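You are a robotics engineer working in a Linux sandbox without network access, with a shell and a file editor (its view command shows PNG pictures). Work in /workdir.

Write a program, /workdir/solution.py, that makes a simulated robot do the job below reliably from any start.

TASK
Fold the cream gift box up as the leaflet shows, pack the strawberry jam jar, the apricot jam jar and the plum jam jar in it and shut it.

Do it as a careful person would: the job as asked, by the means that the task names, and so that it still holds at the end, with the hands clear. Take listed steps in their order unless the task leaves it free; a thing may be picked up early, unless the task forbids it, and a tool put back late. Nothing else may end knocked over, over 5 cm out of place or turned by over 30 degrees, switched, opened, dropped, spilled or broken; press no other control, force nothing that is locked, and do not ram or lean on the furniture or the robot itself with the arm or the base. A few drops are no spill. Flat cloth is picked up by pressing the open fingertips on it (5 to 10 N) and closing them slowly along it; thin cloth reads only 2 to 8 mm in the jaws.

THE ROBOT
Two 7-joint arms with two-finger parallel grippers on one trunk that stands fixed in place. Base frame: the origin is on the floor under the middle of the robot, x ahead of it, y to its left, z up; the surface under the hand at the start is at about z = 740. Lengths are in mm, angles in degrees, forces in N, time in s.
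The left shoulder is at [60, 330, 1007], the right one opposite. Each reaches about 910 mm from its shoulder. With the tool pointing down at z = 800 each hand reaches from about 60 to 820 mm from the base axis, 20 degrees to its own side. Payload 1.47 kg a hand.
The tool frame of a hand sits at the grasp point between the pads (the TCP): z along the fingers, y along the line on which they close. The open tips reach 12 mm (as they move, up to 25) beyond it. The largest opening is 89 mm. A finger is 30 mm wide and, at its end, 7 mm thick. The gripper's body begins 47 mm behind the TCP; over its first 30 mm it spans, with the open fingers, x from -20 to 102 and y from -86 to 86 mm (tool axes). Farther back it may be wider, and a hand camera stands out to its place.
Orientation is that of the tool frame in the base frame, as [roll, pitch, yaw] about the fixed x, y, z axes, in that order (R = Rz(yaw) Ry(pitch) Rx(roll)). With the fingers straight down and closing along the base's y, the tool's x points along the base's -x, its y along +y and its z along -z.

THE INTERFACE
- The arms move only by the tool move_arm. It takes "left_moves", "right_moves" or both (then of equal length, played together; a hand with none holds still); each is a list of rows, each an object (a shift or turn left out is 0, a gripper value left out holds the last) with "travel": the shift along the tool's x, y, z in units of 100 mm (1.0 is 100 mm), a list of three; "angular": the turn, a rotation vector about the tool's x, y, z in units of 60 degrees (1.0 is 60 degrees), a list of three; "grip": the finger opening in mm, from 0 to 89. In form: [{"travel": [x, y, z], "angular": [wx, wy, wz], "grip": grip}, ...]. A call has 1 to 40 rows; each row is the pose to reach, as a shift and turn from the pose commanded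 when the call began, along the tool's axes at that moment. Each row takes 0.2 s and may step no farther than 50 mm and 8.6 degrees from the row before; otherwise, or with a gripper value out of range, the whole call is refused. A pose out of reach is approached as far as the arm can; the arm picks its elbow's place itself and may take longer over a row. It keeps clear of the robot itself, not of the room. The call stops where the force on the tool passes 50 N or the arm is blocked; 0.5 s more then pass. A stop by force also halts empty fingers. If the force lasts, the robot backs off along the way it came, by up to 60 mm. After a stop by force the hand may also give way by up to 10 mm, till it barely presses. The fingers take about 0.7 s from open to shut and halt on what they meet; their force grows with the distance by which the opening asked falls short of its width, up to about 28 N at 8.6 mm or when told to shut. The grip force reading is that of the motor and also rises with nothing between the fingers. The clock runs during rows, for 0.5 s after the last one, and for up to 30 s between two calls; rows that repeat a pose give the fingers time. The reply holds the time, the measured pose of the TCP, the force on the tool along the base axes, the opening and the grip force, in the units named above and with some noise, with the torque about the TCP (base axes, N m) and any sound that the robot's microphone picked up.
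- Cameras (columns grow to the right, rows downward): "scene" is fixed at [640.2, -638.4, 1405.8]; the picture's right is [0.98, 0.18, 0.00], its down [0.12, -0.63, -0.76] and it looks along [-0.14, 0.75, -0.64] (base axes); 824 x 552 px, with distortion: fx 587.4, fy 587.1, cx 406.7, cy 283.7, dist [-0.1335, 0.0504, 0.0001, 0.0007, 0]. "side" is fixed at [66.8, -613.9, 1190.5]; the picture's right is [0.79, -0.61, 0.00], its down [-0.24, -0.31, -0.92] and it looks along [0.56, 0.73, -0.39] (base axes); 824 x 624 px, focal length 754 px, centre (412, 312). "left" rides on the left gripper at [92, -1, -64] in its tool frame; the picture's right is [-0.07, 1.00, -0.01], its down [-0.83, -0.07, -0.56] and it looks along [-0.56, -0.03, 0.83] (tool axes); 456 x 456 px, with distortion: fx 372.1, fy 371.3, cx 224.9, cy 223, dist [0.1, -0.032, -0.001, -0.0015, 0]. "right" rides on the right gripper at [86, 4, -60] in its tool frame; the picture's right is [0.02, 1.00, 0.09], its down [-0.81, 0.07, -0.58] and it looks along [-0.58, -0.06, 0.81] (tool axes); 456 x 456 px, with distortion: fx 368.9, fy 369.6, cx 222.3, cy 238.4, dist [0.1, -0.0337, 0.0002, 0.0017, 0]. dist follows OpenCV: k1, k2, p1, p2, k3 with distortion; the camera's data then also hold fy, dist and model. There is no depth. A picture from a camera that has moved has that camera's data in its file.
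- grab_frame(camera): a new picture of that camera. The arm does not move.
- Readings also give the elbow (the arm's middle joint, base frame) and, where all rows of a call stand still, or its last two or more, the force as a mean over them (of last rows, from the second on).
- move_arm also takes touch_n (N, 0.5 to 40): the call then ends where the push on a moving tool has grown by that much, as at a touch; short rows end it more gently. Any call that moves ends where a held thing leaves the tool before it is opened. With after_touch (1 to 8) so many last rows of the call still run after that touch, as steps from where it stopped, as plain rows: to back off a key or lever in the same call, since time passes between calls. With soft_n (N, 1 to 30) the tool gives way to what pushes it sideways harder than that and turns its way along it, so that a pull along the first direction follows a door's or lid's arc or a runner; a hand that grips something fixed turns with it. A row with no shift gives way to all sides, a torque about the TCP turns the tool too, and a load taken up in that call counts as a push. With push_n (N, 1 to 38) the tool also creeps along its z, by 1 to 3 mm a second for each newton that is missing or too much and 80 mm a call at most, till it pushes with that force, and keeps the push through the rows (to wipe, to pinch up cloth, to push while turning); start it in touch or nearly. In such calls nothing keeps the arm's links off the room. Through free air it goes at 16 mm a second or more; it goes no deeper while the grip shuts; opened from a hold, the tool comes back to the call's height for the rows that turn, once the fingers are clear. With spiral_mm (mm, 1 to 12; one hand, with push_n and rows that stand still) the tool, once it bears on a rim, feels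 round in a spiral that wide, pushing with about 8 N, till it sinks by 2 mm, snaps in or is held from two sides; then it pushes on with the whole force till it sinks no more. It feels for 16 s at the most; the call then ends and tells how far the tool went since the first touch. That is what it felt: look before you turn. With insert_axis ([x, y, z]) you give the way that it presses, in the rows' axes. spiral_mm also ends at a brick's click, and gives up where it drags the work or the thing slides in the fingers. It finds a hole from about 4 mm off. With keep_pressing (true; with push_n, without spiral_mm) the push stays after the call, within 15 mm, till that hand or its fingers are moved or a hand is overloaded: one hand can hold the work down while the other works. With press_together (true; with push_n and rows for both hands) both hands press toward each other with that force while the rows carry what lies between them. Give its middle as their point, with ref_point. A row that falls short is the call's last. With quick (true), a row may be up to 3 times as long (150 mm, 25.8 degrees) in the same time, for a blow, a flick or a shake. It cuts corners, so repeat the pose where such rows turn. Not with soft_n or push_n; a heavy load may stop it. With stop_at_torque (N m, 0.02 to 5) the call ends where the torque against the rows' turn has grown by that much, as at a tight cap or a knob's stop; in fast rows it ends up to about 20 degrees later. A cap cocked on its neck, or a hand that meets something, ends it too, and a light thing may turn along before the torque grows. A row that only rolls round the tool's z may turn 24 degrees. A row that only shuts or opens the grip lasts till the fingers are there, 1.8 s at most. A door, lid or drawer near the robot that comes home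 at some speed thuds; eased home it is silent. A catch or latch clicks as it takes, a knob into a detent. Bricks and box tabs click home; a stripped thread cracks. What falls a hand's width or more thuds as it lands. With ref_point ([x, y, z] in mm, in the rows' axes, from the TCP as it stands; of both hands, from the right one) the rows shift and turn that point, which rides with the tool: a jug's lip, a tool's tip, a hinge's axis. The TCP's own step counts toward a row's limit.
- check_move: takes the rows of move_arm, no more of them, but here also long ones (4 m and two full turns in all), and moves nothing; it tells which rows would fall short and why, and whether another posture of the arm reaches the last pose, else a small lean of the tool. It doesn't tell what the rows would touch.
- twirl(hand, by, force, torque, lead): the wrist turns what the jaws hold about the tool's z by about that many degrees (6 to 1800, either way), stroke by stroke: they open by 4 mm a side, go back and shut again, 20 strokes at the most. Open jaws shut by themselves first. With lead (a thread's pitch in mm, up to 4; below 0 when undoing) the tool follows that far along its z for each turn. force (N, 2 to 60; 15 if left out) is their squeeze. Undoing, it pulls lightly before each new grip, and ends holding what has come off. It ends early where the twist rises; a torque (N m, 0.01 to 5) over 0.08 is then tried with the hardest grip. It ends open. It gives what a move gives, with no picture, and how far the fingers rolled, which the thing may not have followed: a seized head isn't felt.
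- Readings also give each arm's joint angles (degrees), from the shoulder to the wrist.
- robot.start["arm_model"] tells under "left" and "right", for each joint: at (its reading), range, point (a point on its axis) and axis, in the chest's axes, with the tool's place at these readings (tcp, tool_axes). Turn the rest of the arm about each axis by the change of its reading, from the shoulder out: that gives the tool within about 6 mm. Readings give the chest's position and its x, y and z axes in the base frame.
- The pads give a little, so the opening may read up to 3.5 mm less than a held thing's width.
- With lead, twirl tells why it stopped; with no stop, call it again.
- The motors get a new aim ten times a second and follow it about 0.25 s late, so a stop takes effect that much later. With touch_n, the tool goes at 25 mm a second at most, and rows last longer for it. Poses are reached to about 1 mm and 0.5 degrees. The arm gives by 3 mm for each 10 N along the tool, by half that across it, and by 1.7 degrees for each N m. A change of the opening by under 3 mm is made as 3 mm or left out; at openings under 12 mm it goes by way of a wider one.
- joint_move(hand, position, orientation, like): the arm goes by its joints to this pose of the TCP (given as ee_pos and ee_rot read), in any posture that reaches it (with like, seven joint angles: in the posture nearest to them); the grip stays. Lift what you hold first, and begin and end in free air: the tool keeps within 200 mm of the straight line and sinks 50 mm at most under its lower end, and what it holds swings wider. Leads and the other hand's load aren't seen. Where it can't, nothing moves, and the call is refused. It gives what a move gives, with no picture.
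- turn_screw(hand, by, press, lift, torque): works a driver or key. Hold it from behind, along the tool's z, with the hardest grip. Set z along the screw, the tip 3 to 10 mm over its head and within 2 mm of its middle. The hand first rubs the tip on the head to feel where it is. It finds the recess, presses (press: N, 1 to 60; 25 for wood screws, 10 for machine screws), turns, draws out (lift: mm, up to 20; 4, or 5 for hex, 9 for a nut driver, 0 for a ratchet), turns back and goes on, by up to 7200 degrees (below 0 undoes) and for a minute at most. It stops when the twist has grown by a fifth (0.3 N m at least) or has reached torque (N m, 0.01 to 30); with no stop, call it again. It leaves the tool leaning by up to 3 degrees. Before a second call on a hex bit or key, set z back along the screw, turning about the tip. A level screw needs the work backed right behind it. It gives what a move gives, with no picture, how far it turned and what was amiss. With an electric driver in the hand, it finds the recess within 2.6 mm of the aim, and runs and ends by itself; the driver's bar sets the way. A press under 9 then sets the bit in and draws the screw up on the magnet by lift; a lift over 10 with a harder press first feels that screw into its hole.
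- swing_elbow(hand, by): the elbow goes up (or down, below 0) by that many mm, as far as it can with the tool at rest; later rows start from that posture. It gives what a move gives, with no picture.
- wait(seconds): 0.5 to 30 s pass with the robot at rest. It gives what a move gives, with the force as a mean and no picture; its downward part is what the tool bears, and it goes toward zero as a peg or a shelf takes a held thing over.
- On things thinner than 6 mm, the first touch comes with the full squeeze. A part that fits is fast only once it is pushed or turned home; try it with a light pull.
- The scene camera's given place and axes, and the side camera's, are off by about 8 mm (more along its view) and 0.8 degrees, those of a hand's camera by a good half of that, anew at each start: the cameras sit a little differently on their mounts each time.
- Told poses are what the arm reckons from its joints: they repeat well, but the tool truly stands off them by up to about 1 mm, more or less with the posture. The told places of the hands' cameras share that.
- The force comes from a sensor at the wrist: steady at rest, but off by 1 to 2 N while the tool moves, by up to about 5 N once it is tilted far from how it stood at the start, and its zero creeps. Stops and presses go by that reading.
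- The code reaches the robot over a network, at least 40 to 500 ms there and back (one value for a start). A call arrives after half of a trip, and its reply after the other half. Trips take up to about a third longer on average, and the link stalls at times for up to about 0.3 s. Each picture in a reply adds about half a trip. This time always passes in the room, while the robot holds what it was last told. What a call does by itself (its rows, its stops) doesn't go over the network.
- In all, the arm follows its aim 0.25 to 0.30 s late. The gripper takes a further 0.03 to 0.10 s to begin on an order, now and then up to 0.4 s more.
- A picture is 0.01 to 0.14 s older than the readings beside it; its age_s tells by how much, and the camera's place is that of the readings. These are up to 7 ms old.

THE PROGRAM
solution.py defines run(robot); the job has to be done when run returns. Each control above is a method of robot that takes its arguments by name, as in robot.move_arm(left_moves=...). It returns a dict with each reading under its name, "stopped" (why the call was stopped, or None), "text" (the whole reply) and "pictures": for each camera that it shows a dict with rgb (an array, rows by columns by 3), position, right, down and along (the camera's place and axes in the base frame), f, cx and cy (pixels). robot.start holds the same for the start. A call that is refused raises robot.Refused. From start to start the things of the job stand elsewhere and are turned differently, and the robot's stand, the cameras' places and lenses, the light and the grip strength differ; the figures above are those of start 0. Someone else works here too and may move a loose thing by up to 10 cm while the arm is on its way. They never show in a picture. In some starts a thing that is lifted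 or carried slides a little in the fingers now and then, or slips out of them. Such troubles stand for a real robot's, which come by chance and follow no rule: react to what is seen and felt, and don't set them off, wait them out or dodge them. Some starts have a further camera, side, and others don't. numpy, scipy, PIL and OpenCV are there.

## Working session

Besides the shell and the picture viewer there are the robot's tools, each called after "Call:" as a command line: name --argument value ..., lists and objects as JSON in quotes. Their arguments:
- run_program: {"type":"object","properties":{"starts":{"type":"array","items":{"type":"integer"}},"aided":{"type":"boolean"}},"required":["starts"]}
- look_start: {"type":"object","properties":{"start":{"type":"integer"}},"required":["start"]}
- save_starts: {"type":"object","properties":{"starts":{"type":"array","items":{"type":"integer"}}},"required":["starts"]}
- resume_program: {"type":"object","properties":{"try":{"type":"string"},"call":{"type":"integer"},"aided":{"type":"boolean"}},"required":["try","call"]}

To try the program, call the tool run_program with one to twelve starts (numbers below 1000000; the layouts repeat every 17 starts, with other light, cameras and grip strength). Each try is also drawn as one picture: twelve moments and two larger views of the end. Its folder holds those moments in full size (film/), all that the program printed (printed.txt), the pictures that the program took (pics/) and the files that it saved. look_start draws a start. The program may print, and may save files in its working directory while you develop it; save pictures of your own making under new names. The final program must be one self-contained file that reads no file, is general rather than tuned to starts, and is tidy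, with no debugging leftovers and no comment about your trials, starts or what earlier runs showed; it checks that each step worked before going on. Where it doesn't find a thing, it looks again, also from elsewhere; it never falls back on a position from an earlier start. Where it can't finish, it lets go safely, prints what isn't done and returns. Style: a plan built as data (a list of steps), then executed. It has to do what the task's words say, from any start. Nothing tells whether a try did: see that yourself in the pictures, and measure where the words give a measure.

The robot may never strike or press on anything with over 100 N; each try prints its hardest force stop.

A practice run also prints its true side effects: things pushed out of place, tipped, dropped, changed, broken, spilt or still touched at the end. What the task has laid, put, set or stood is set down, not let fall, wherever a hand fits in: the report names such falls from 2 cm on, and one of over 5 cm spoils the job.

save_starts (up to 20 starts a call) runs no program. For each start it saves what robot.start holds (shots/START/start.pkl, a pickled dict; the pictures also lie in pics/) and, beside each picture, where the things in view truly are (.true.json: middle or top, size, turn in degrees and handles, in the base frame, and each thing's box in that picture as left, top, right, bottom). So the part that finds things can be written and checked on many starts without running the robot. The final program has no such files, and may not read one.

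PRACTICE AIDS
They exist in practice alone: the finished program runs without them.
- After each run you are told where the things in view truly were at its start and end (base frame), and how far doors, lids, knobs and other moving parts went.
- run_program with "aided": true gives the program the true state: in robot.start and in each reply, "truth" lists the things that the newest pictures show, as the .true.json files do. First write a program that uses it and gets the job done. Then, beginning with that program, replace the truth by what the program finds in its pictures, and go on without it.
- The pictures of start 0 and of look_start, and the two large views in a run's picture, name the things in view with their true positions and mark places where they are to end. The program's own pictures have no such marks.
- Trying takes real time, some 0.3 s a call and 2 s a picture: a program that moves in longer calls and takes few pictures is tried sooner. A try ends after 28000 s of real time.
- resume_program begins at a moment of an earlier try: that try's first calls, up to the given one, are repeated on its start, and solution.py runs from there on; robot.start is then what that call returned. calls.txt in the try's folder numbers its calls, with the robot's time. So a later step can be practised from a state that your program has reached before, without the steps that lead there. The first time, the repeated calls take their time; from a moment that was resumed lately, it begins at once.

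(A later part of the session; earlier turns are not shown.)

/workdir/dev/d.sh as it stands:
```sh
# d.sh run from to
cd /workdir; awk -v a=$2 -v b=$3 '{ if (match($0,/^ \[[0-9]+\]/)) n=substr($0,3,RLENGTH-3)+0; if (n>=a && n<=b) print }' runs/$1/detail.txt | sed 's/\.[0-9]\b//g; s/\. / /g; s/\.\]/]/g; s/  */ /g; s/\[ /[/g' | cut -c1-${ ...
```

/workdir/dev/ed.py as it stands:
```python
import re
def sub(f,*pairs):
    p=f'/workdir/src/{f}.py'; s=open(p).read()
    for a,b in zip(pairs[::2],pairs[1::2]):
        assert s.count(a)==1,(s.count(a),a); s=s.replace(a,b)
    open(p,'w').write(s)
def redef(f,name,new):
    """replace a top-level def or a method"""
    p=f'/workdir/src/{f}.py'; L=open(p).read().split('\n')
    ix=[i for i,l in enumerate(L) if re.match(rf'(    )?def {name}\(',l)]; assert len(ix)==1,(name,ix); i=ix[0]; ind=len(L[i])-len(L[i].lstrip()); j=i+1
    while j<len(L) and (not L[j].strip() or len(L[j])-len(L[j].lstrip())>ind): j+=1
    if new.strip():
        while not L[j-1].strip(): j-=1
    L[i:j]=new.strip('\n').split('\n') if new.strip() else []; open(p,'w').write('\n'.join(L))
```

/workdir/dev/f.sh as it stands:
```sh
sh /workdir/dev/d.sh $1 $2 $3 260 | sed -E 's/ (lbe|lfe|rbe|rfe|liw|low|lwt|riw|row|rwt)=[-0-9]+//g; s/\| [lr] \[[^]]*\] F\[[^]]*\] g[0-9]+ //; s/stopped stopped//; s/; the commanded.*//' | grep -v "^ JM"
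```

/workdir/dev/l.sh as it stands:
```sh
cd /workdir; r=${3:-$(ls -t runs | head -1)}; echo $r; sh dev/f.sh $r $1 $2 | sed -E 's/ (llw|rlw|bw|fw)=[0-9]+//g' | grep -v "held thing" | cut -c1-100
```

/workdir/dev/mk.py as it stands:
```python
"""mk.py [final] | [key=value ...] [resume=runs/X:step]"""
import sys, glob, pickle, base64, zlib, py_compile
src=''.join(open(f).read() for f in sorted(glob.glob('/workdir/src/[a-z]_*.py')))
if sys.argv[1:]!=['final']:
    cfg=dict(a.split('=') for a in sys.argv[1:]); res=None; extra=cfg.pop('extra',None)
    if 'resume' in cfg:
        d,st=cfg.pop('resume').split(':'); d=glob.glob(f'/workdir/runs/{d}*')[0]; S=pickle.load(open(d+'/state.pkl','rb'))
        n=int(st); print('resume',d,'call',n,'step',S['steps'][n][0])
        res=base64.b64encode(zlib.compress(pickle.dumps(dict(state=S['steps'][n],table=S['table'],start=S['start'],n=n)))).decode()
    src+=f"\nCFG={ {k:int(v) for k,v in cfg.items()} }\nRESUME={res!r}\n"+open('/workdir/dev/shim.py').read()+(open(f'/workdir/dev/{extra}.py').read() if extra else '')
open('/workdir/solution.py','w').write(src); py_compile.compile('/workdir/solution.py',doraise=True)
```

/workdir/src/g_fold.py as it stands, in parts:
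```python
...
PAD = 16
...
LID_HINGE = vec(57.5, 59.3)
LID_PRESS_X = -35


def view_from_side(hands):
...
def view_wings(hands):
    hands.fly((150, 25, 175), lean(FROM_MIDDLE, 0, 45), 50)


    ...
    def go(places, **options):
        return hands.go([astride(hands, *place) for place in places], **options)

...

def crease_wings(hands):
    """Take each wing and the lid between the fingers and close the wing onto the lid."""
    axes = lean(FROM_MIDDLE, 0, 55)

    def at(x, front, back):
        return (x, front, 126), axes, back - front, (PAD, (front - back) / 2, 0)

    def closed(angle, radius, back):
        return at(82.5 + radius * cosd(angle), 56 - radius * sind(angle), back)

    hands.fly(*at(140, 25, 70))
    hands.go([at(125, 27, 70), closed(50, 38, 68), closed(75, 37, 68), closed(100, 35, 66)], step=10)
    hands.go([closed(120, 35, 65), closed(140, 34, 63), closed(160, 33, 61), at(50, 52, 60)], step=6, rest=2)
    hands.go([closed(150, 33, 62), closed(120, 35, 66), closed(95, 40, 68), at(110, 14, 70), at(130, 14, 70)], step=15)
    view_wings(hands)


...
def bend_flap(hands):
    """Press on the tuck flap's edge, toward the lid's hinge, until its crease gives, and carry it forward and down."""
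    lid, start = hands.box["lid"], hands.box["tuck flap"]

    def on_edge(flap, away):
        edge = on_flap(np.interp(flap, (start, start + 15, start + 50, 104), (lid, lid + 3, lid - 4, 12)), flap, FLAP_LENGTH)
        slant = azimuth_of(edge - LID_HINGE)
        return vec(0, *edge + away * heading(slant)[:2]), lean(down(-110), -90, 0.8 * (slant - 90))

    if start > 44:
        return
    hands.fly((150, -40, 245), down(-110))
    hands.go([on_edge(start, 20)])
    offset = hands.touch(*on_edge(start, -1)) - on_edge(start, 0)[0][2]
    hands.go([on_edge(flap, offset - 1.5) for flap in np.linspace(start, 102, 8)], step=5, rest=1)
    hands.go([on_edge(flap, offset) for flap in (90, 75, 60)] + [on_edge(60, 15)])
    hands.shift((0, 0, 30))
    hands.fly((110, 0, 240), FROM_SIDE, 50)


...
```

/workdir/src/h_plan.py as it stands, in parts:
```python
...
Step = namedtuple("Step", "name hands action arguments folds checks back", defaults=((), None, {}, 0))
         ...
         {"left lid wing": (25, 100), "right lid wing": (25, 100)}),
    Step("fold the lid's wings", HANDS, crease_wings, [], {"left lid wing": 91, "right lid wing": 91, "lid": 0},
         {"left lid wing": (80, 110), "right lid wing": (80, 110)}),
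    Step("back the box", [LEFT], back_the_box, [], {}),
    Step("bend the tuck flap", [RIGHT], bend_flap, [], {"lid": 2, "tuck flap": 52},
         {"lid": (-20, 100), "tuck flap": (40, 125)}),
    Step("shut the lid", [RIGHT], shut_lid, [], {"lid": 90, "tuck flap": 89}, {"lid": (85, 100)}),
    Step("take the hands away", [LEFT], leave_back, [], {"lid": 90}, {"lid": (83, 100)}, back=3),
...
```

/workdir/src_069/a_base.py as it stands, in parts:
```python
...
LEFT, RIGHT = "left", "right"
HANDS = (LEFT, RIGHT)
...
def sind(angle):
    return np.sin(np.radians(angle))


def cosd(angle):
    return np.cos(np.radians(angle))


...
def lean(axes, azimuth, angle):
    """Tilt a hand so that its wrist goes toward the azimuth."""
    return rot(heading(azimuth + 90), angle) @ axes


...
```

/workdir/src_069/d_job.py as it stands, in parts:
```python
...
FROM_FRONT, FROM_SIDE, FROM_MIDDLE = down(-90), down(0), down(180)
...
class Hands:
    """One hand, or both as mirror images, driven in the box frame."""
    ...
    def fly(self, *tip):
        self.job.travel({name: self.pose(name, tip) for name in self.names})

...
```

Call:
resume_program --try "runs/074_start12" --call 657 --aided true

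```text
start 12: the program ran to its end; ended at 1254 s after 37 calls; force stops 0; side effects: none; picture: runs/075_start12/film.png
truly, at the start (base frame, mm): cream gift box middle [526.0, 30.0, 741.0], turned -177.0 degrees; strawberry jam jar middle [663.0, 321.0, 758.0], turned 140.0 degrees; cream gift box inside top [526.0, 26.0, 742.0], turned -177.0 degrees; apricot jam jar middle [402.0, 418.0, 758.0], turned -166.0 degrees; plum jam jar middle [537.0, 278.0, 758.0], turned 30.0 degrees; cream gift box right back ear middle [416.0, -60.0, 741.0], turned to 0.0 degrees (shut 90.0, open 0.0); cream gift box back wall middle [531.0, -56.0, 741.0], turned to -0.0 degrees (shut 90.0, open 0.0); cream gift box right lid wing middle [432.0, -146.0, 741.0], turned to 0.0 degrees (shut 90.0, open 0.0); cream gift box right outer wall middle [404.0, 23.0, 741.0], turned to -0.0 degrees (shut 90.0, open 0.0); cream gift box lid middle [535.0, -139.0, 741.0], turned to -0.0 degrees (shut 90.0, open 0.0); cream gift box right wall top middle [371.0, 21.0, 741.0], turned to -0.0 degrees (shut 90.0, open 0.0); cream gift box right inner wall middle [340.0, 20.0, 741.0], turned to -0.0 degrees (shut 90.0, open 0.0); cream gift box tuck flap middle [540.0, -219.0, 741.0], turned to -0.0 degrees (shut 90.0, open 0.0); cream gift box right front ear middle [407.0, 108.0, 741.0], turned to -0.0 degrees (shut 90.0, open 0.0); cream gift box left back ear middle [645.0, -48.0, 741.0], turned to 0.0 degrees (shut 90.0, open 0.0); cream gift box front wall middle [521.0, 115.0, 741.0], turned to 0.0 degrees (shut 90.0, open 0.0)
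truly, at the end (base frame, mm): cream gift box middle [438.0, 49.0, 741.0], turned -87.0 degrees; cream gift box right wall top middle [442.0, -42.0, 799.0], turned to 89.4 degrees (shut 90.0, open 0.0); cream gift box right front ear middle [410.0, -43.0, 769.0], turned to 89.5 degrees (shut 90.0, open 0.0); cream gift box right lid wing middle [442.0, -33.0, 776.0], turned to 91.3 degrees (shut 90.0, open 0.0); cream gift box right outer wall middle [442.0, -45.0, 770.0], turned to 89.5 degrees (shut 90.0, open 0.0); cream gift box right inner wall middle [442.0, -38.0, 770.0], turned to 89.9 degrees (shut 90.0, open 0.0); cream gift box lid middle [438.0, 49.0, 797.0], turned to 90.6 degrees (shut 90.0, open 0.0); cream gift box left wall top middle [434.0, 139.0, 799.0], turned to 88.2 degrees (shut 90.0, open 0.0); cream gift box tuck flap middle [384.0, 46.0, 770.0], turned to 89.0 degrees (shut 90.0, open 0.0); cream gift box front wall middle [381.0, 46.0, 769.0], turned to 89.2 degrees (shut 90.0, open 0.0); cream gift box left outer wall middle [434.0, 142.0, 770.0], turned to 89.5 degrees (shut 90.0, open 0.0); cream gift box left lid wing middle [434.0, 130.0, 776.0], turned to 91.0 degrees (shut 90.0, open 0.0); cream gift box left inner wall middle [434.0, 135.0, 770.0], turned to 91.1 degrees (shut 90.0, open 0.0); cream gift box back wall middle [494.0, 51.0, 770.0], turned to 91.0 degrees (shut 90.0, open 0.0); mixer handle middle [387.0, -376.0, 757.0], turned -30.0 degrees; new cartridge middle [558.0, -302.0, 778.0], turned -134.0 degrees
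truly, parts that move: cream gift box right back ear turns from 90 (shut) to 0 (open) degrees: 0 at the start, 0 to 89.5 on the way, 89.5 at the end; cream gift box back wall turns from 90 (shut) to 0 (open) degrees: -0 at the start, -0 to 91.3 on the way, 91 at the end; cream gift box right lid wing turns from 90 (shut) to 0 (open) degrees: 0 at the start, 0 to 91.4 on the way, 91.3 at the end; cream gift box right outer wall turns from 90 (shut) to 0 (open) degrees: -0 at the start, -0 to 89.5 on the way, 89.5 at the end; cream gift box lid turns from 90 (shut) to 0 (open) degrees: -0 at the start, -1.4 to 90.6 on the way, 90.6 at the end; cream gift box right wall top turns from 90 (shut) to 0 (open) degrees: -0 at the start, -0 to 89.4 on the way, 89.4 at the end; cream gift box right inner wall turns from 90 (shut) to 0 (open) degrees: -0 at the start, -0 to 89.9 on the way, 89.9 at the end; cream gift box tuck flap turns from 90 (shut) to 0 (open) degrees: -0 at the start, -0 to 111.7 on the way, 89 at the end
```

```bash
cd /workdir && sh dev/l.sh 657 690; python3 dev/mk.py resume=069_start11:680 halt=1 extra=x_split
```

```text
075_start12
 [658] 1192 |*r [-35 58 222] F[0 -1 0] g43 tf=52 @441,50,739/-87/0
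 [659] 1194 |*r [-34 58 187] F[-0 -1 1] g43 tf=53 @441,50,739/-87/0
 [660] 1196 |*r [-34 41 179] F[-0 -0 2] g40 l=6 tf=64 @441,50,739/-87/0
 [661] 1198 |*r [-34 12 160] F[-0 -0 3] g40 l=19 tf=74 @441,50,739/-87/0
 [662] 1201 |*r [-34 -18 121] F[0 -2 3] g47 l=43 tf=85 @441,50,739/-87/0
 [663] 1203 |*r [-35 -26 103 ] F[-0 -4 3] g45 l=54 tf=92 @442,50,739/-87/0
 [664] 1205 |*r [-35 -24 97] F[-0 -5 3] g43 l=58 tf=103 @443,50,739/-87/0
 [665] 1207 |*r [-35 -25 88] F[-0 -5 3] g40 l=63 tf=111 @443,50,739/-87/0
 [666] 1209 |*r [-35 -27 81] F[-0 -5 2] g40 l=68 tf=112 @443,50,739/-87/0
 [667] 1210 |*r [-35 -29 74] F[-0 -4 2] g40 l=72 tf=110 @443,50,739/-87/0
 [668] 1212 |*r [-35 -31 69] F[-0 -3 4] g43 l=74 tf=109 @443,50,739/-87/0
 [669] 1214 |*r [-33 -37 71] F[0 0 2] g48 l=73 tf=100 @438,48,739/-87/0
 [670] 1216 |*r [-35 -41 72] F[0 -0 3] g47 l=77 tf=99 @438,49,739/-87/0
 [671] 1217 |*r [-34 -42 69 ] F[0 -1 3] g47 l=84 tf=95 @438,49,739/-87/0
 [672] 1219 |*r [-34 -42 63] F[0 -1 3] g47 l=90 tf=89 @438,49,739/-87/0
 [673] 1221 |*r [-34 -42 101] F[-0 -1 1] g47 l=91 tf=89 @438,49,739/-87/0
 [674] 1223 |*r [-34 -42 192] F[0 -1 0] g47 l=91 tf=89 @438,49,739/-87/0
 [675] 1225 | r [-35 -41 192] F[0 -1 1 ] g47 l=91 tf=89 @438,49,739/-87/0
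 [676] 1228 |*r [110 -70 150] F[-0 -1 1] g60 l=91 tf=89 @438,49,739/-87/0
 [677] 1230 | r [110 -70 150] F[0 -1 1 ] g60 l=91 tf=89 @438,49,739/-87/0
 loc 162 0.72 err[1 2 -0 -0] l=92(91)
36 [681] t=1230 take the hands away
 [682] 1238 |*l [40 91 38] F[0 0 0] g0 l=91 tf=89 @438,49,739/-87/0
 [683] 1239 |*l [109 106 77] F[0 0 -0] g0 l=91 tf=89 @438,49,739/-87/0
 !! elbow 683 [265, 356, 1220]
 [684] 1241 | r [112 -66 150] F[0 -1 1 ] g60 l=91 tf=89 @438,49,739/-87/0
 [685] 1243 |*l [137 71 104 ] F[0 0 0] g20 l=91 tf=89 @438,49,739/-87/0
 [686] 1244 | r [112 -66 150] F[0 -1 1 ] g60 l=91 tf=89 @438,49,739/-87/0
 [687] 1246 |*l [168 35 134] F[1 0 0] g40 l=91 tf=89 @438,49,739/-87/0
 [688] 1248 | r [112 -66 150] F[-0 -1 1 ] g60 l=91 tf=89 @438,49,739/-87/0
 [689] 1249 |*l [200 -0 169] F[0 0 0] g59 l=91 tf=89 @438,49,739/-87/0
 [690] 1251 | r [112 -66 150] F[-0 -1 1 ] g60 l=91 tf=89 @438,49,739/-87/0
 loc 192 0.84 err[0 -1 -0 -0] l=91(91)
The box is folded, packed and shut.
END
resume /workdir/runs/069_start11 call 680 step 35
```

Call:
resume_program --try "runs/069_start11" --call 680 --aided true

```text
start 11: the program ran to its end; ended at 969 s after 34 calls; force stops 0; side effects: the hand isn't clear of jam plum; picture: runs/076_start11/film.png
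truly, at the start (base frame, mm): cream gift box middle [464.0, -59.0, 748.0], turned -70.0 degrees; strawberry jam jar middle [569.0, 200.0, 767.0], turned 38.0 degrees; cream gift box inside top [468.0, -58.0, 749.0], turned -70.0 degrees; apricot jam jar middle [447.0, 229.0, 767.0], turned 104.0 degrees; plum jam jar middle [472.0, 292.0, 767.0], turned -53.0 degrees; cream gift box front wall middle [384.0, -88.0, 748.0], turned to 0.0 degrees (shut 90.0, open 0.0); cream gift box right outer wall middle [505.0, -174.0, 748.0], turned to -0.0 degrees (shut 90.0, open 0.0); cream gift box right front ear middle [424.0, -196.0, 748.0], turned to -0.0 degrees (shut 90.0, open 0.0); cream gift box right wall top middle [516.0, -205.0, 748.0], turned to 0.0 degrees (shut 90.0, open 0.0); cream gift box back wall middle [545.0, -30.0, 748.0], turned to -0.0 degrees (shut 90.0, open 0.0); cream gift box right back ear middle [582.0, -139.0, 748.0], turned to 0.0 degrees (shut 90.0, open 0.0); cream gift box right inner wall middle [527.0, -235.0, 748.0], turned to 0.0 degrees (shut 90.0, open 0.0); cream gift box left front ear middle [346.0, 20.0, 748.0], turned to -0.0 degrees (shut 90.0, open 0.0); cream gift box left outer wall middle [422.0, 56.0, 748.0], turned to -0.0 degrees (shut 90.0, open 0.0); cream gift box left back ear middle [504.0, 77.0, 748.0], turned to 0.0 degrees (shut 90.0, open 0.0); cream gift box left wall top middle [411.0, 86.0, 748.0], turned to 0.0 degrees (shut 90.0, open 0.0)
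truly, at the end (base frame, mm): cream gift box middle [466.0, -43.0, 748.0], turned -87.0 degrees; cream gift box back wall middle [522.0, -41.0, 777.0], turned to 91.3 degrees (shut 90.0, open 0.0); cream gift box left wall top middle [462.0, 47.0, 806.0], turned to 91.5 degrees (shut 90.0, open 0.0); cream gift box left inner wall middle [462.0, 43.0, 777.0], turned to 87.7 degrees (shut 90.0, open 0.0); cream gift box left outer wall middle [461.0, 50.0, 777.0], turned to 89.5 degrees (shut 90.0, open 0.0); cream gift box left lid wing middle [460.0, 39.0, 823.0], turned to 88.9 degrees (shut 90.0, open 0.0); cream gift box lid middle [477.0, -43.0, 840.0], turned to 51.1 degrees (shut 90.0, open 0.0); cream gift box front wall middle [410.0, -46.0, 777.0], turned to 90.6 degrees (shut 90.0, open 0.0); cream gift box tuck flap middle [409.0, -46.0, 870.0], turned to 44.0 degrees (shut 90.0, open 0.0); cream gift box right lid wing middle [468.0, -125.0, 823.0], turned to 89.9 degrees (shut 90.0, open 0.0); cream gift box right wall top middle [470.0, -134.0, 806.0], turned to 91.0 degrees (shut 90.0, open 0.0); cream gift box right outer wall middle [470.0, -137.0, 777.0], turned to 89.5 degrees (shut 90.0, open 0.0); mixer handle middle [403.0, -406.0, 762.0], turned -15.0 degrees; thrust ring middle [487.0, -427.0, 751.0], turned -121.0 degrees; new cartridge middle [562.0, -422.0, 785.0], turned -75.0 degrees; cartridge middle [641.0, -483.0, 785.0], turned -72.0 degrees
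truly, parts that move: cream gift box front wall turns from 90 (shut) to 0 (open) degrees: 0 at the start, 0 to 91.3 on the way, 90.6 at the end; cream gift box right outer wall turns from 90 (shut) to 0 (open) degrees: -0 at the start, -0 to 89.5 on the way, 89.5 at the end; cream gift box right front ear turns from 90 (shut) to 0 (open) degrees: -0 at the start, -0 to 89.5 on the way, 89.5 at the end; cream gift box right wall top turns from 90 (shut) to 0 (open) degrees: 0 at the start, 0 to 91.1 on the way, 91 at the end; cream gift box back wall turns from 90 (shut) to 0 (open) degrees: -0 at the start, -0 to 91.3 on the way, 91.3 at the end; cream gift box right back ear turns from 90 (shut) to 0 (open) degrees: 0 at the start, 0 to 0 on the way, 0 at the end; cream gift box right inner wall turns from 90 (shut) to 0 (open) degrees: 0 at the start, 0 to 0 on the way, 0 at the end; cream gift box left front ear turns from 90 (shut) to 0 (open) degrees: -0 at the start, -0 to 89.5 on the way, 89.5 at the end
```

```bash
cd /workdir && sh dev/l.sh 680 710
```

```text
076_start11
 [681] 932 |*r [-35 -23 169] F[-0 -0 -0] g49 l=46 tf=52 @453,-43,746/-85/0
 [682] 934 |*r [-35 -23 134 ] F[-0 -0 -0] g49 l=46 tf=52 @453,-43,746/-85/0
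 [683] 935 |*r [-34 -34 104 ] F[-0 -0 0] g50 l=60 tf=56 @453,-43,746/-85/0
 [684] 936 |*r [-35 -31 98] F[-0 -2 0] g50 l=63 tf=58 @457,-43,746/-86/0
 [685] 937 |*r [-34 -30 97] F[-0 -1 0] g47 l=64 tf=59 @461,-43,746/-87/0
 [686] 938 |*r [-35 -26 98] F[-1 -2 0] g44 l=65 tf=60 @465,-43,746/-87/0
 [687] 939 |*r [-34 -24 97] F[-0 -2 1 ] g42 l=64 tf=71 @466,-44,746/-87/0
 [688] 941 |*r [-34 -25 89] F[-0 -3 1 ] g39 l=68 tf=80 @466,-43,746/-87/0
 [689] 942 |*r [-34 -26 81] F[-0 -3 1] g39 l=72 tf=83 @466,-43,746/-87/0
 [690] 944 |*r [-35 -28 74] F[0 -3 0] g39 l=77 tf=81 @466,-43,746/-87/0
 [691] 945 |*r [-35 -31 68] F[-0 -2 0] g42 l=80 tf=72 @466,-43,746/-87/0
 [692] 946 |*r [-35 -38 71] F[-0 -0 0] g48 l=76 tf=55 @466,-43,746/-87/0
 [693] 948 |*r [-34 -40 71] F[-0 -0 0] g48 l=80 tf=52 @466,-43,746/-87/0
 [694] 949 |*r [-35 -41 69 ] F[0 -0 0] g48 l=85 tf=52 @466,-43,746/-87/0
 [695] 950 |*r [-35 -39 66] F[1 1 5] g48 l=86 tf=44 @466,-43,746/-87/0
 [696] 952 |*r [-35 -42 102] F[-0 -0 0] g48 l=65 tf=44 @466,-43,746/-87/0
 [697] 953 |*r [-34 -42 192] F[-0 -0 -0] g48 l=51 tf=44 @466,-43,746/-87/0
 [698] 956 |*r [110 -70 150] F[-0 -0 0] g60 l=51 tf=44 @466,-43,746/-87/0
 [699] 957 | r [110 -70 150] F[-0 -0 -0 ] g60 l=51 tf=44 @466,-43,746/-87/0
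 loc 254 0.80 err[-1 0 0 0] l=53(51)
 [704] 963 |*r [197 -37 189 ] F[-0 -0 -0] g86 l=51 tf=44 @466,-43,746/-87/0
 [705] 964 | r [197 -38 188] F[-0 -0 -0] g86 l=51 tf=44 @466,-43,746/-87/0
 loc 309 0.83 err[-1 0 0 -0] l=53(51)
 SETBACK the lid stands at 53 degrees
 [710] 968 | r [197 -37 188] F[-0 -0 -0] g86 l=51 tf=44 @466,-43,746/-87/0
HALT
```

```bash
cd /workdir && python3 - <<'EOF'
import sys; sys.path.insert(0,'/workdir/dev')
from ed import *
sub('g_fold','if start > 44:','if start >= FLAP_BENT:','LID_PRESS_X = -35\n','LID_PRESS_X = -35\nFLAP_BENT = 38\n')
sub('h_plan','"tuck flap": (40, 125)','"tuck flap": (FLAP_BENT, 125)','{"lid": (85, 100)}),','{"lid": (85, 100)}, back=2),')
EOF
python3 dev/mk.py resume=069_start11:680 halt=1 extra=x_split first=33
```

```text
resume /workdir/runs/069_start11 call 680 step 35
```

Call:
resume_program --try "runs/069_start11" --call 680 --aided true

```text
start 11: the program ran to its end; ended at 983 s after 48 calls; force stops 0; side effects: none; picture: runs/077_start11/film.png
truly, at the start (base frame, mm): cream gift box middle [464.0, -59.0, 748.0], turned -70.0 degrees; strawberry jam jar middle [569.0, 200.0, 767.0], turned 38.0 degrees; cream gift box inside top [468.0, -58.0, 749.0], turned -70.0 degrees; apricot jam jar middle [447.0, 229.0, 767.0], turned 104.0 degrees; plum jam jar middle [472.0, 292.0, 767.0], turned -53.0 degrees; cream gift box front wall middle [384.0, -88.0, 748.0], turned to 0.0 degrees (shut 90.0, open 0.0); cream gift box right outer wall middle [505.0, -174.0, 748.0], turned to -0.0 degrees (shut 90.0, open 0.0); cream gift box right front ear middle [424.0, -196.0, 748.0], turned to -0.0 degrees (shut 90.0, open 0.0); cream gift box right wall top middle [516.0, -205.0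, 748.0], turned to 0.0 degrees (shut 90.0, open 0.0); cream gift box back wall middle [545.0, -30.0, 748.0], turned to -0.0 degrees (shut 90.0, open 0.0); cream gift box right back ear middle [582.0, -139.0, 748.0], turned to 0.0 degrees (shut 90.0, open 0.0); cream gift box right inner wall middle [527.0, -235.0, 748.0], turned to 0.0 degrees (shut 90.0, open 0.0); cream gift box left front ear middle [346.0, 20.0, 748.0], turned to -0.0 degrees (shut 90.0, open 0.0); cream gift box left outer wall middle [422.0, 56.0, 748.0], turned to -0.0 degrees (shut 90.0, open 0.0); cream gift box left back ear middle [504.0, 77.0, 748.0], turned to 0.0 degrees (shut 90.0, open 0.0); cream gift box left wall top middle [411.0, 86.0, 748.0], turned to 0.0 degrees (shut 90.0, open 0.0)
truly, at the end (base frame, mm): cream gift box middle [441.0, -45.0, 748.0], turned -84.0 degrees; cream gift box right wall top middle [450.0, -135.0, 806.0], turned to 91.0 degrees (shut 90.0, open 0.0); cream gift box right front ear middle [418.0, -138.0, 776.0], turned to 89.5 degrees (shut 90.0, open 0.0); cream gift box right lid wing middle [450.0, -127.0, 783.0], turned to 89.9 degrees (shut 90.0, open 0.0); cream gift box right outer wall middle [450.0, -138.0, 777.0], turned to 89.5 degrees (shut 90.0, open 0.0); cream gift box right inner wall middle [450.0, -131.0, 777.0], turned to 88.3 degrees (shut 90.0, open 0.0); cream gift box lid middle [442.0, -45.0, 805.0], turned to 91.3 degrees (shut 90.0, open 0.0); cream gift box left wall top middle [432.0, 45.0, 806.0], turned to 91.5 degrees (shut 90.0, open 0.0); cream gift box tuck flap middle [388.0, -51.0, 777.0], turned to 88.1 degrees (shut 90.0, open 0.0); cream gift box front wall middle [384.0, -51.0, 777.0], turned to 89.1 degrees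 (shut 90.0, open 0.0); cream gift box left outer wall middle [431.0, 48.0, 777.0], turned to 89.5 degrees (shut 90.0, open 0.0); cream gift box left lid wing middle [433.0, 37.0, 783.0], turned to 88.9 degrees (shut 90.0, open 0.0); cream gift box left inner wall middle [432.0, 41.0, 777.0], turned to 87.8 degrees (shut 90.0, open 0.0); cream gift box back wall middle [497.0, -39.0, 777.0], turned to 90.2 degrees (shut 90.0, open 0.0); mixer handle middle [403.0, -406.0, 762.0], turned -15.0 degrees; thrust ring middle [487.0, -427.0, 751.0], turned -121.0 degrees
truly, parts that move: cream gift box front wall turns from 90 (shut) to 0 (open) degrees: 0 at the start, 0 to 91 on the way, 89.1 at the end; cream gift box right outer wall turns from 90 (shut) to 0 (open) degrees: -0 at the start, -0 to 89.5 on the way, 89.5 at the end; cream gift box right front ear turns from 90 (shut) to 0 (open) degrees: -0 at the start, -0 to 89.5 on the way, 89.5 at the end; cream gift box right wall top turns from 90 (shut) to 0 (open) degrees: 0 at the start, 0 to 91 on the way, 91 at the end; cream gift box back wall turns from 90 (shut) to 0 (open) degrees: -0 at the start, -0 to 90.2 on the way, 90.2 at the end; cream gift box right back ear turns from 90 (shut) to 0 (open) degrees: 0 at the start, 0 to 0 on the way, 0 at the end; cream gift box right inner wall turns from 90 (shut) to 0 (open) degrees: 0 at the start, 0 to 88.3 on the way, 88.3 at the end; cream gift box left front ear turns from 90 (shut) to 0 (open) degrees: -0 at the start, -0 to -0 on the way, -0 at the end
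```

```bash
cd /workdir && sh dev/l.sh 680 715; grep -n "wings" runs/069_start10/log.txt; sh dev/d.sh 069_start10 575 600 200 | grep -v "loc " | sed -E 's/ (lbe|lfe|rbe|rfe|liw|low|lwt|riw|row|rwt|bw|fw)=[-0-9]+//g' | cut -c1-150
```

```text
077_start11
 [681] 930 |*l [111 104 69] F[0 0 0] g0 l=46 tf=52 @453,-43,746/-85/0
 [682] 932 |*l [42 88 37] F[0 0 0 ] g0 l=46 tf=52 @453,-43,746/-85/0
 [683] 934 |*l [41 72 37] F[1 1 0] g0 l=46 tf=52 @452,-44,746/-84/0
 [684] 935 | r [197 -31 190 ] F[-0 -0 -0] g88 l=46 tf=52 @451,-44,746/-84/0
 loc 323 0.87 err[-0 0 0 0] 
34 [688] t=935 bend the tuck flap
 [689] 936 | r [197 -31 190] F[-0 -0 -0] g88 l=46 tf=52 @451,-44,746/-84/0
 loc 324 0.87 err[-0 0 0 0] l=47(46) tf=52(52)
35 [693] t=936 shut the lid
 [694] 946 |*r [-35 -23 169] F[-0 -0 -0] g49 l=46 tf=52 @451,-44,746/-84/0
 [695] 947 |*r [-35 -23 133] F[-0 -0 -0] g49 l=46 tf=52 @451,-44,746/-84/0
 [696] 948 |*r [-35 -34 103] F[-0 -1 0] g50 l=60 tf=56 @451,-44,746/-84/0
 [697] 949 |*r [-35 -32 98] F[-0 -3 0] g50 l=61 tf=66 @452,-44,746/-84/0
 [698] 951 |*r [-35 -30 97] F[-0 -3 1 ] g48 l=62 tf=79 @452,-44,746/-84/0
 [699] 952 |*r [-35 -27 98 ] F[-0 -4 1] g45 l=61 tf=88 @452,-44,746/-84/0
 [700] 953 |*r [-35 -24 97] F[-0 -5 1] g42 l=62 tf=101 @452,-44,747/-84/1
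 [701] 955 |*r [-35 -24 89] F[-0 -6 1] g40 l=66 tf=110 @453,-43,746/-84/0
 [702] 956 |*r [-35 -26 81] F[-0 -5 1] g40 l=71 tf=113 @453,-43,746/-84/0
 [703] 958 |*r [-35 -28 73] F[-0 -5 0] g40 l=76 tf=110 @453,-43,746/-84/0
 [704] 959 |*r [-35 -30 69] F[-0 -2 3] g43 l=77 tf=108 @453,-43,746/-84/0
 [705] 960 |*r [-34 -38 70] F[-0 -0 -0] g46 l=78 tf=104 @439,-46,748/-84/2
 [706] 961 |*r [-34 -40 72] F[0 -0 1] g46 l=77 tf=98 @441,-45,746/-84/0
 [707] 963 |*r [-35 -41 68] F[0 0 2 ] g46 l=85 tf=94 @441,-45,746/-84/0
 [708] 964 |*r [-35 -42 63 ] F[-0 -0 1] g46 l=91 tf=88 @441,-45,746/-84/0
 [709] 966 |*r [-34 -41 102 ] F[-0 -0 -0] g46 l=91 tf=88 @441,-45,746/-84/0
 [710] 967 |*r [-34 -42 192] F[-0 -0 -0] g46 l=91 tf=88 @441,-45,746/-84/0
 [711] 969 |*r [110 -70 149] F[-0 -0 -0] g59 l=91 tf=88 @441,-45,746/-84/0
 [712] 970 | r [109 -70 150 ] F[-0 -0 -0] g59 l=91 tf=88 @441,-45,746/-84/0
 loc 177 0.79 err[-0 0 0 0] l=91(91)
36 [716] t=970 take the hands away
68:31 [566] t=852 bend the lid's wings
71:32 [579] t=873 fold the lid's wings
75:Could not fold the lid's wings: the left lid wing stands at 53 degrees.
77:32 [605] t=912 fold the lid's wings
84:Could not fold the lid's wings: the left lid wing stands at 76 degrees.
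86:32 [631] t=951 fold the lid's wings
 [575] 873 | l [149 25 175 ] F[-0 0 0] g49 | r [149 24 173] F[0 0 0] g49 llw=48 rlw=47 @618,-148,738/-82/0
32 [579] t=873 fold the lid's wings
 [580] 878 | l [149 28 175] F[-0 0 0] g49 | r [150 31 173] F[-0 -0 0] g49 llw=48 rlw=47 @618,-148,738/-82/0
 JM [-21 33 48 103 28 34 -85] [26 25 -9 100 62 50 -103]
 [581] 880 |*l [149 47 112] F[-0 0 0] g44 |*r [148 46 110] F[-0 0 0] g44 llw=48 rlw=47 @618,-148,738/-82/0
 [582] 882 |*l [88 45 112] F[1 0 -0] g44 |*r [88 43 112 ] F[2 -0 0] g44 llw=94 l=-2 rlw=96 @623,-148,738/-83/0
 [583] 885 |*l [62 56 112] F[6 -1 1] g7 |*r [64 56 112 ] F[7 0 1] g10 llw=92 l=-2 rlw=172 @622,-176,738/-84/0
 [584] 887 |*l [139 41 113] F[-0 -0 0] g55 |*r [138 40 111] F[-0 -0 0] g56 llw=52 rlw=90 @618,-183,738/-76/0
 [585] 889 |*l [150 25 175] F[-0 0 0] g49 |*r [149 24 173] F[0 0 0] g48 llw=52 rlw=90 @618,-183,738/-76/0
 [586] 890 | l [150 25 175] F[-0 0 0] g49 | r [149 24 173] F[-0 0 0] g48 llw=52 rlw=90 @618,-183,738/-76/0
 [591] 900 |*l [221 80 189] F[-0 0 0] g88 |*r [131 -106 189] F[-0 -0 -0] g88 llw=52 rlw=90 @618,-183,738/-76/0
 [592] 902 | l [221 80 189] F[-0 0 0] g88 | r [131 -107 189] F[-0 -0 0] g88 llw=52 rlw=90 @618,-183,738/-76/0
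 SETBACK the left lid wing stands at 53 degrees
Could not fold the lid's wings: the left lid wing stands at 53 degrees.
 [597] 906 |*l [221 80 189] F[-0 0 0] g88 |*r [131 -107 188] F[-0 0 0] g88 llw=52 rlw=90 @618,-183,738/-76/0
 [598] 908 |*l [221 80 269] F[-0 0 0] g88 |*r [131 -107 268] F[-0 -0 0] g88 llw=52 rlw=90 @618,-183,738/-76/0
 [599] 909 | l [221 80 269] F[-0 0 0] g88 | r [131 -107 268] F[-0 -0 0] g88 llw=52 rlw=90 @618,-183,738/-76/0
 JM [46 44 -43 52 29 92 109] [30 39 -8 53 5 88 119]
 [600] 911 |*l [222 79 189] F[-0 0 0] g88 |*r [130 -108 188] F[-0 0 0] g88 llw=52 rlw=90 @618,-183,738/-76/0
```

```bash
cd /workdir && python3 - <<'EOF'
import sys; sys.path.insert(0,'/workdir/dev')
from ed import *
redef('g_fold','crease_wings','''def crease_wing(hands):
    """The first hand takes its wing and the lid between the fingers and closes them, while the other holds the flap."""
    worker, holder = (Hands(hands.job, name) for name in hands.names)
    axes = lean(FROM_MIDDLE, 0, 55)

    def at(x, front, back):
        return (x, front, 126), axes, back - front, (PAD, (front - back) / 2, 0)

    def closed(angle, radius, back):
        return at(82.5 + radius * cosd(angle), 56 - radius * sind(angle), back)

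    def by_flap(x, opening):
        return (x, 57, 190), axes, opening

    holder.fly(*by_flap(115, 36))
    holder.go([by_flap(60, 36)])
    holder.go([by_flap(60, 0)])
    worker.fly(*at(140, 25, 70))
    worker.go([at(125, 27, 70), closed(50, 38, 68), closed(75, 37, 68), closed(100, 35, 66)], step=10)
    worker.go([closed(120, 35, 65), closed(140, 34, 63), closed(160, 33, 61), at(50, 52, 60)], step=6, rest=2)
    worker.go([closed(150, 33, 62), closed(120, 35, 66), closed(95, 40, 68), at(110, 14, 70), at(130, 14, 70)], step=15)
    holder.go([by_flap(60, 36)] * 3 + [by_flap(115, 36)])
    view_wings(hands)
''')
sub('h_plan','''    Step("fold the lid's wings", HANDS, crease_wings, [], {"left lid wing": 91, "right lid wing": 91, "lid": 0},
         {"left lid wing": (80, 110), "right lid wing": (80, 110)}),
''','''    *[Step(f"fold the {side} wing in", [side, other], crease_wing, [], {f"{side} lid wing": 91, "lid": 0},
           {f"{side} lid wing": (80, 110)}) for side, other in ((RIGHT, LEFT), (LEFT, RIGHT))],
''')
EOF
(cd dev; python3 kin.py 31 32 33 34 35 36 2>&1 | tail); python3 dev/mk.py resume=069_start10:579
```

```text
resume /workdir/runs/069_start10 call 579 step 32
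```

Call:
resume_program --try "runs/069_start10" --call 579 --aided true

```text
start 10: the program ran to its end; ended at 1003 s after 78 calls; force stops 0; side effects: none; picture: runs/078_start10/film.png
truly, at the start (base frame, mm): cream gift box middle [574.0, -215.0, 740.0], turned -130.0 degrees; strawberry jam jar middle [760.0, -7.0, 757.0], turned 33.0 degrees; cream gift box inside top [577.0, -217.0, 741.0], turned -130.0 degrees; apricot jam jar middle [723.0, 61.0, 757.0], turned -89.0 degrees; plum jam jar middle [851.0, 70.0, 757.0], turned -149.0 degrees; cream gift box right front ear middle [436.0, -249.0, 740.0], turned to -0.0 degrees (shut 90.0, open 0.0); cream gift box right outer wall middle [496.0, -309.0, 740.0], turned to 0.1 degrees (shut 90.0, open 0.0); cream gift box right wall top middle [475.0, -334.0, 740.0], turned to 0.0 degrees (shut 90.0, open 0.0); cream gift box right inner wall middle [455.0, -358.0, 740.0], turned to 0.0 degrees (shut 90.0, open 0.0); cream gift box front wall middle [508.0, -160.0, 740.0], turned to 0.0 degrees (shut 90.0, open 0.0); cream gift box left front ear middle [582.0, -72.0, 740.0], turned to 0.0 degrees (shut 90.0, open 0.0); mixer handle middle [320.0, -456.0, 754.0], turned -40.0 degrees; cream gift box right back ear middle [565.0, -357.0, 740.0], turned to -0.0 degrees (shut 90.0, open 0.0); thrust ring middle [400.0, -460.0, 743.0], turned -145.0 degrees; cream gift box back wall middle [640.0, -269.0, 740.0], turned to -0.0 degrees (shut 90.0, open 0.0); cartridge middle [497.0, -499.0, 777.0], turned -140.0 degrees
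truly, at the end (base frame, mm): cream gift box middle [615.0, -148.0, 740.0], turned -81.0 degrees; cream gift box right wall top middle [629.0, -237.0, 798.0], turned to 90.7 degrees (shut 90.0, open 0.0); cream gift box right front ear middle [597.0, -242.0, 768.0], turned to 89.5 degrees (shut 90.0, open 0.0); cream gift box right lid wing middle [628.0, -230.0, 774.0], turned to 88.9 degrees (shut 90.0, open 0.0); cream gift box right outer wall middle [629.0, -241.0, 769.0], turned to 89.5 degrees (shut 90.0, open 0.0); cream gift box right inner wall middle [628.0, -234.0, 769.0], turned to 88.6 degrees (shut 90.0, open 0.0); cream gift box lid middle [615.0, -148.0, 795.0], turned to 91.2 degrees (shut 90.0, open 0.0); cream gift box front wall middle [559.0, -157.0, 768.0], turned to 89.2 degrees (shut 90.0, open 0.0); cream gift box tuck flap middle [562.0, -157.0, 768.0], turned to 88.3 degrees (shut 90.0, open 0.0); cream gift box left wall top middle [601.0, -59.0, 798.0], turned to 86.3 degrees (shut 90.0, open 0.0); cream gift box back wall middle [670.0, -140.0, 769.0], turned to 91.2 degrees (shut 90.0, open 0.0); cream gift box left outer wall middle [601.0, -56.0, 769.0], turned to 89.5 degrees (shut 90.0, open 0.0); cream gift box left lid wing middle [603.0, -67.0, 774.0], turned to 90.1 degrees (shut 90.0, open 0.0); cream gift box left inner wall middle [602.0, -63.0, 770.0], turned to 92.9 degrees (shut 90.0, open 0.0); cream gift box left front ear middle [570.0, -64.0, 768.0], turned to 89.5 degrees (shut 90.0, open 0.0); mixer handle middle [320.0, -456.0, 754.0], turned -40.0 degrees
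truly, parts that move: cream gift box right front ear turns from 90 (shut) to 0 (open) degrees: -0 at the start, -75.3 to 159.5 on the way, 89.5 at the end; cream gift box right outer wall turns from 90 (shut) to 0 (open) degrees: 0.1 at the start, -0 to 90.4 on the way, 89.5 at the end; cream gift box right wall top turns from 90 (shut) to 0 (open) degrees: 0 at the start, 0 to 98.8 on the way, 90.7 at the end; cream gift box right inner wall turns from 90 (shut) to 0 (open) degrees: 0 at the start, 0 to 109.2 on the way, 88.6 at the end; cream gift box front wall turns from 90 (shut) to 0 (open) degrees: 0 at the start, 0 to 161.8 on the way, 89.2 at the end; cream gift box left front ear turns from 90 (shut) to 0 (open) degrees: 0 at the start, -75.3 to 161.2 on the way, 89.5 at the end; cream gift box right back ear turns from 90 (shut) to 0 (open) degrees: -0 at the start, -78.8 to 155.3 on the way, 89.5 at the end; cream gift box back wall turns from 90 (shut) to 0 (open) degrees: -0 at the start, -0 to 162.9 on the way, 91.2 at the end
```

```bash
cd /workdir && r=$(ls -t runs | head -1); sh dev/d.sh $r 579 618 200 | grep -E "\*|loc|!!|JM" | sed -E 's/ (lbe|lfe|rbe|rfe|liw|low|lwt|riw|row|rwt|bw|fw)=[-0-9]+//g; s/\| [lr] \[[^]]*\] F\[[^]]*\] g[0-9]+ //' | cut -c1-130; tail -14 runs/$r/log.txt
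```

```text
 JM [26 24 -8 100 61 50 -103]
 [581] 878 |*l [115 57 190] F[-0 -0 0] g35 llw=48 rlw=47 @618,-148,738/-83/0
 [582] 879 |*l [60 57 190] F[0 -0 1] g35 llw=48 rlw=47 @618,-148,738/-83/0
 [583] 880 |*l [60 56 189] F[-0 0 0] g3 llw=48 rlw=47 @618,-148,738/-82/0
 [584] 882 |*r [148 46 111] F[0 0 0] g44 llw=48 rlw=47 @618,-148,738/-82/0
 [585] 885 |*r [85 42 111] F[1 -0 -0] g44 llw=48 rlw=99 @619,-148,738/-82/0
 [586] 887 |*r [58 54 111] F[1 -1 0] g8 llw=48 rlw=171 @617,-148,738/-82/0
 [587] 890 |*r [138 41 111] F[-0 0 0] g56 llw=48 rlw=89 @618,-148,738/-82/0
 [588] 892 |*l [114 56 190] F[-0 -0 0] g35 llw=48 rlw=89 @618,-148,738/-82/0
 [589] 894 |*l [150 25 175] F[-0 0 0] g50 |*r [149 24 173] F[-0 -0 0] g48 llw=48 rlw=89 @618,-148,738/-82/0
 loc 690 0.83 err[-1 -0 -0 0] rlw=89(89)
 [595] 898 |*r [114 57 188] F[0 -0 0] g35 llw=48 rlw=89 @618,-148,738/-82/0
 [596] 900 |*r [60 56 188] F[0 0 0 ] g35 llw=48 rlw=89 @618,-148,738/-82/0
 [597] 901 |*r [59 56 188] F[-0 -0 0] g2 llw=48 rlw=89 @618,-148,738/-82/0
 [598] 903 |*l [149 47 112] F[-0 0 0] g44 llw=48 rlw=89 @618,-148,738/-82/0
 [599] 906 |*l [86 43 113] F[1 -0 -0] g44 llw=98 rlw=89 @618,-149,738/-82/0
 [600] 908 |*l [59 55 113] F[1 -1 0] g7 llw=172 rlw=89 @617,-149,738/-83/0
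 [601] 911 |*l [139 41 113] F[-0 0 0] g56 llw=90 rlw=89 @617,-148,738/-82/0
 [602] 913 |*r [114 56 188] F[-0 0 0] g35 llw=90 rlw=89 @617,-148,738/-82/0
 [603] 914 |*l [150 25 175] F[-0 0 0] g51 |*r [149 24 173] F[0 -0 0] g50 llw=90 rlw=89 @617,-148,738/-82/0
 loc 678 0.83 err[-0 -0 -0 0 ] llw=89(90)
 [609] 920 |*l [112 103 69] F[-0 0 0] g0 llw=90 rlw=89 @617,-148,738/-82/0
 [610] 921 |*l [41 87 39 ] F[-0 0 0] g0 llw=90 rlw=89 @617,-148,738/-82/0
 [611] 923 |*l [41 71 38] F[-0 0 0] g0 llw=90 rlw=89 @615,-149,738/-82/0
 loc 548 0.82 err[-0 -0 -0 -0] 
 [617] 928 |*r [149 -39 243] F[-0 -0 0] g0 llw=90 rlw=89 @615,-149,738/-82/0
 [618] 929 |*r [1 57 238] F[0 0 -0] g0 llw=90 rlw=89 @615,-149,738/-82/0
32 [579] t=874 fold the right wing in
 loc 690 0.83 err[-1.4 -0.7 -0. 0.1] rlw=89(89)
33 [594] t=895 fold the left wing in
 loc 678 0.83 err[-0.6 -0.6 -0. 0. ] llw=89(90)
34 [608] t=916 back the box
 loc 548 0.82 err[-0.9 -0.1 -0. -0.1] 
35 [616] t=924 bend the tuck flap
 loc 455 0.72 err[-1.3 0.2 -0. 0. ] l=-0(-1) tf=51(52)
36 [629] t=946 shut the lid
 loc 121 0.61 err[114.6 20.1 -0. -0.4] l=88(91)
37 [649] t=983 take the hands away
 loc 162 0.56 err[115. 21. -0. -0.4] l=88(91)
The box is folded, packed and shut.
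END
```

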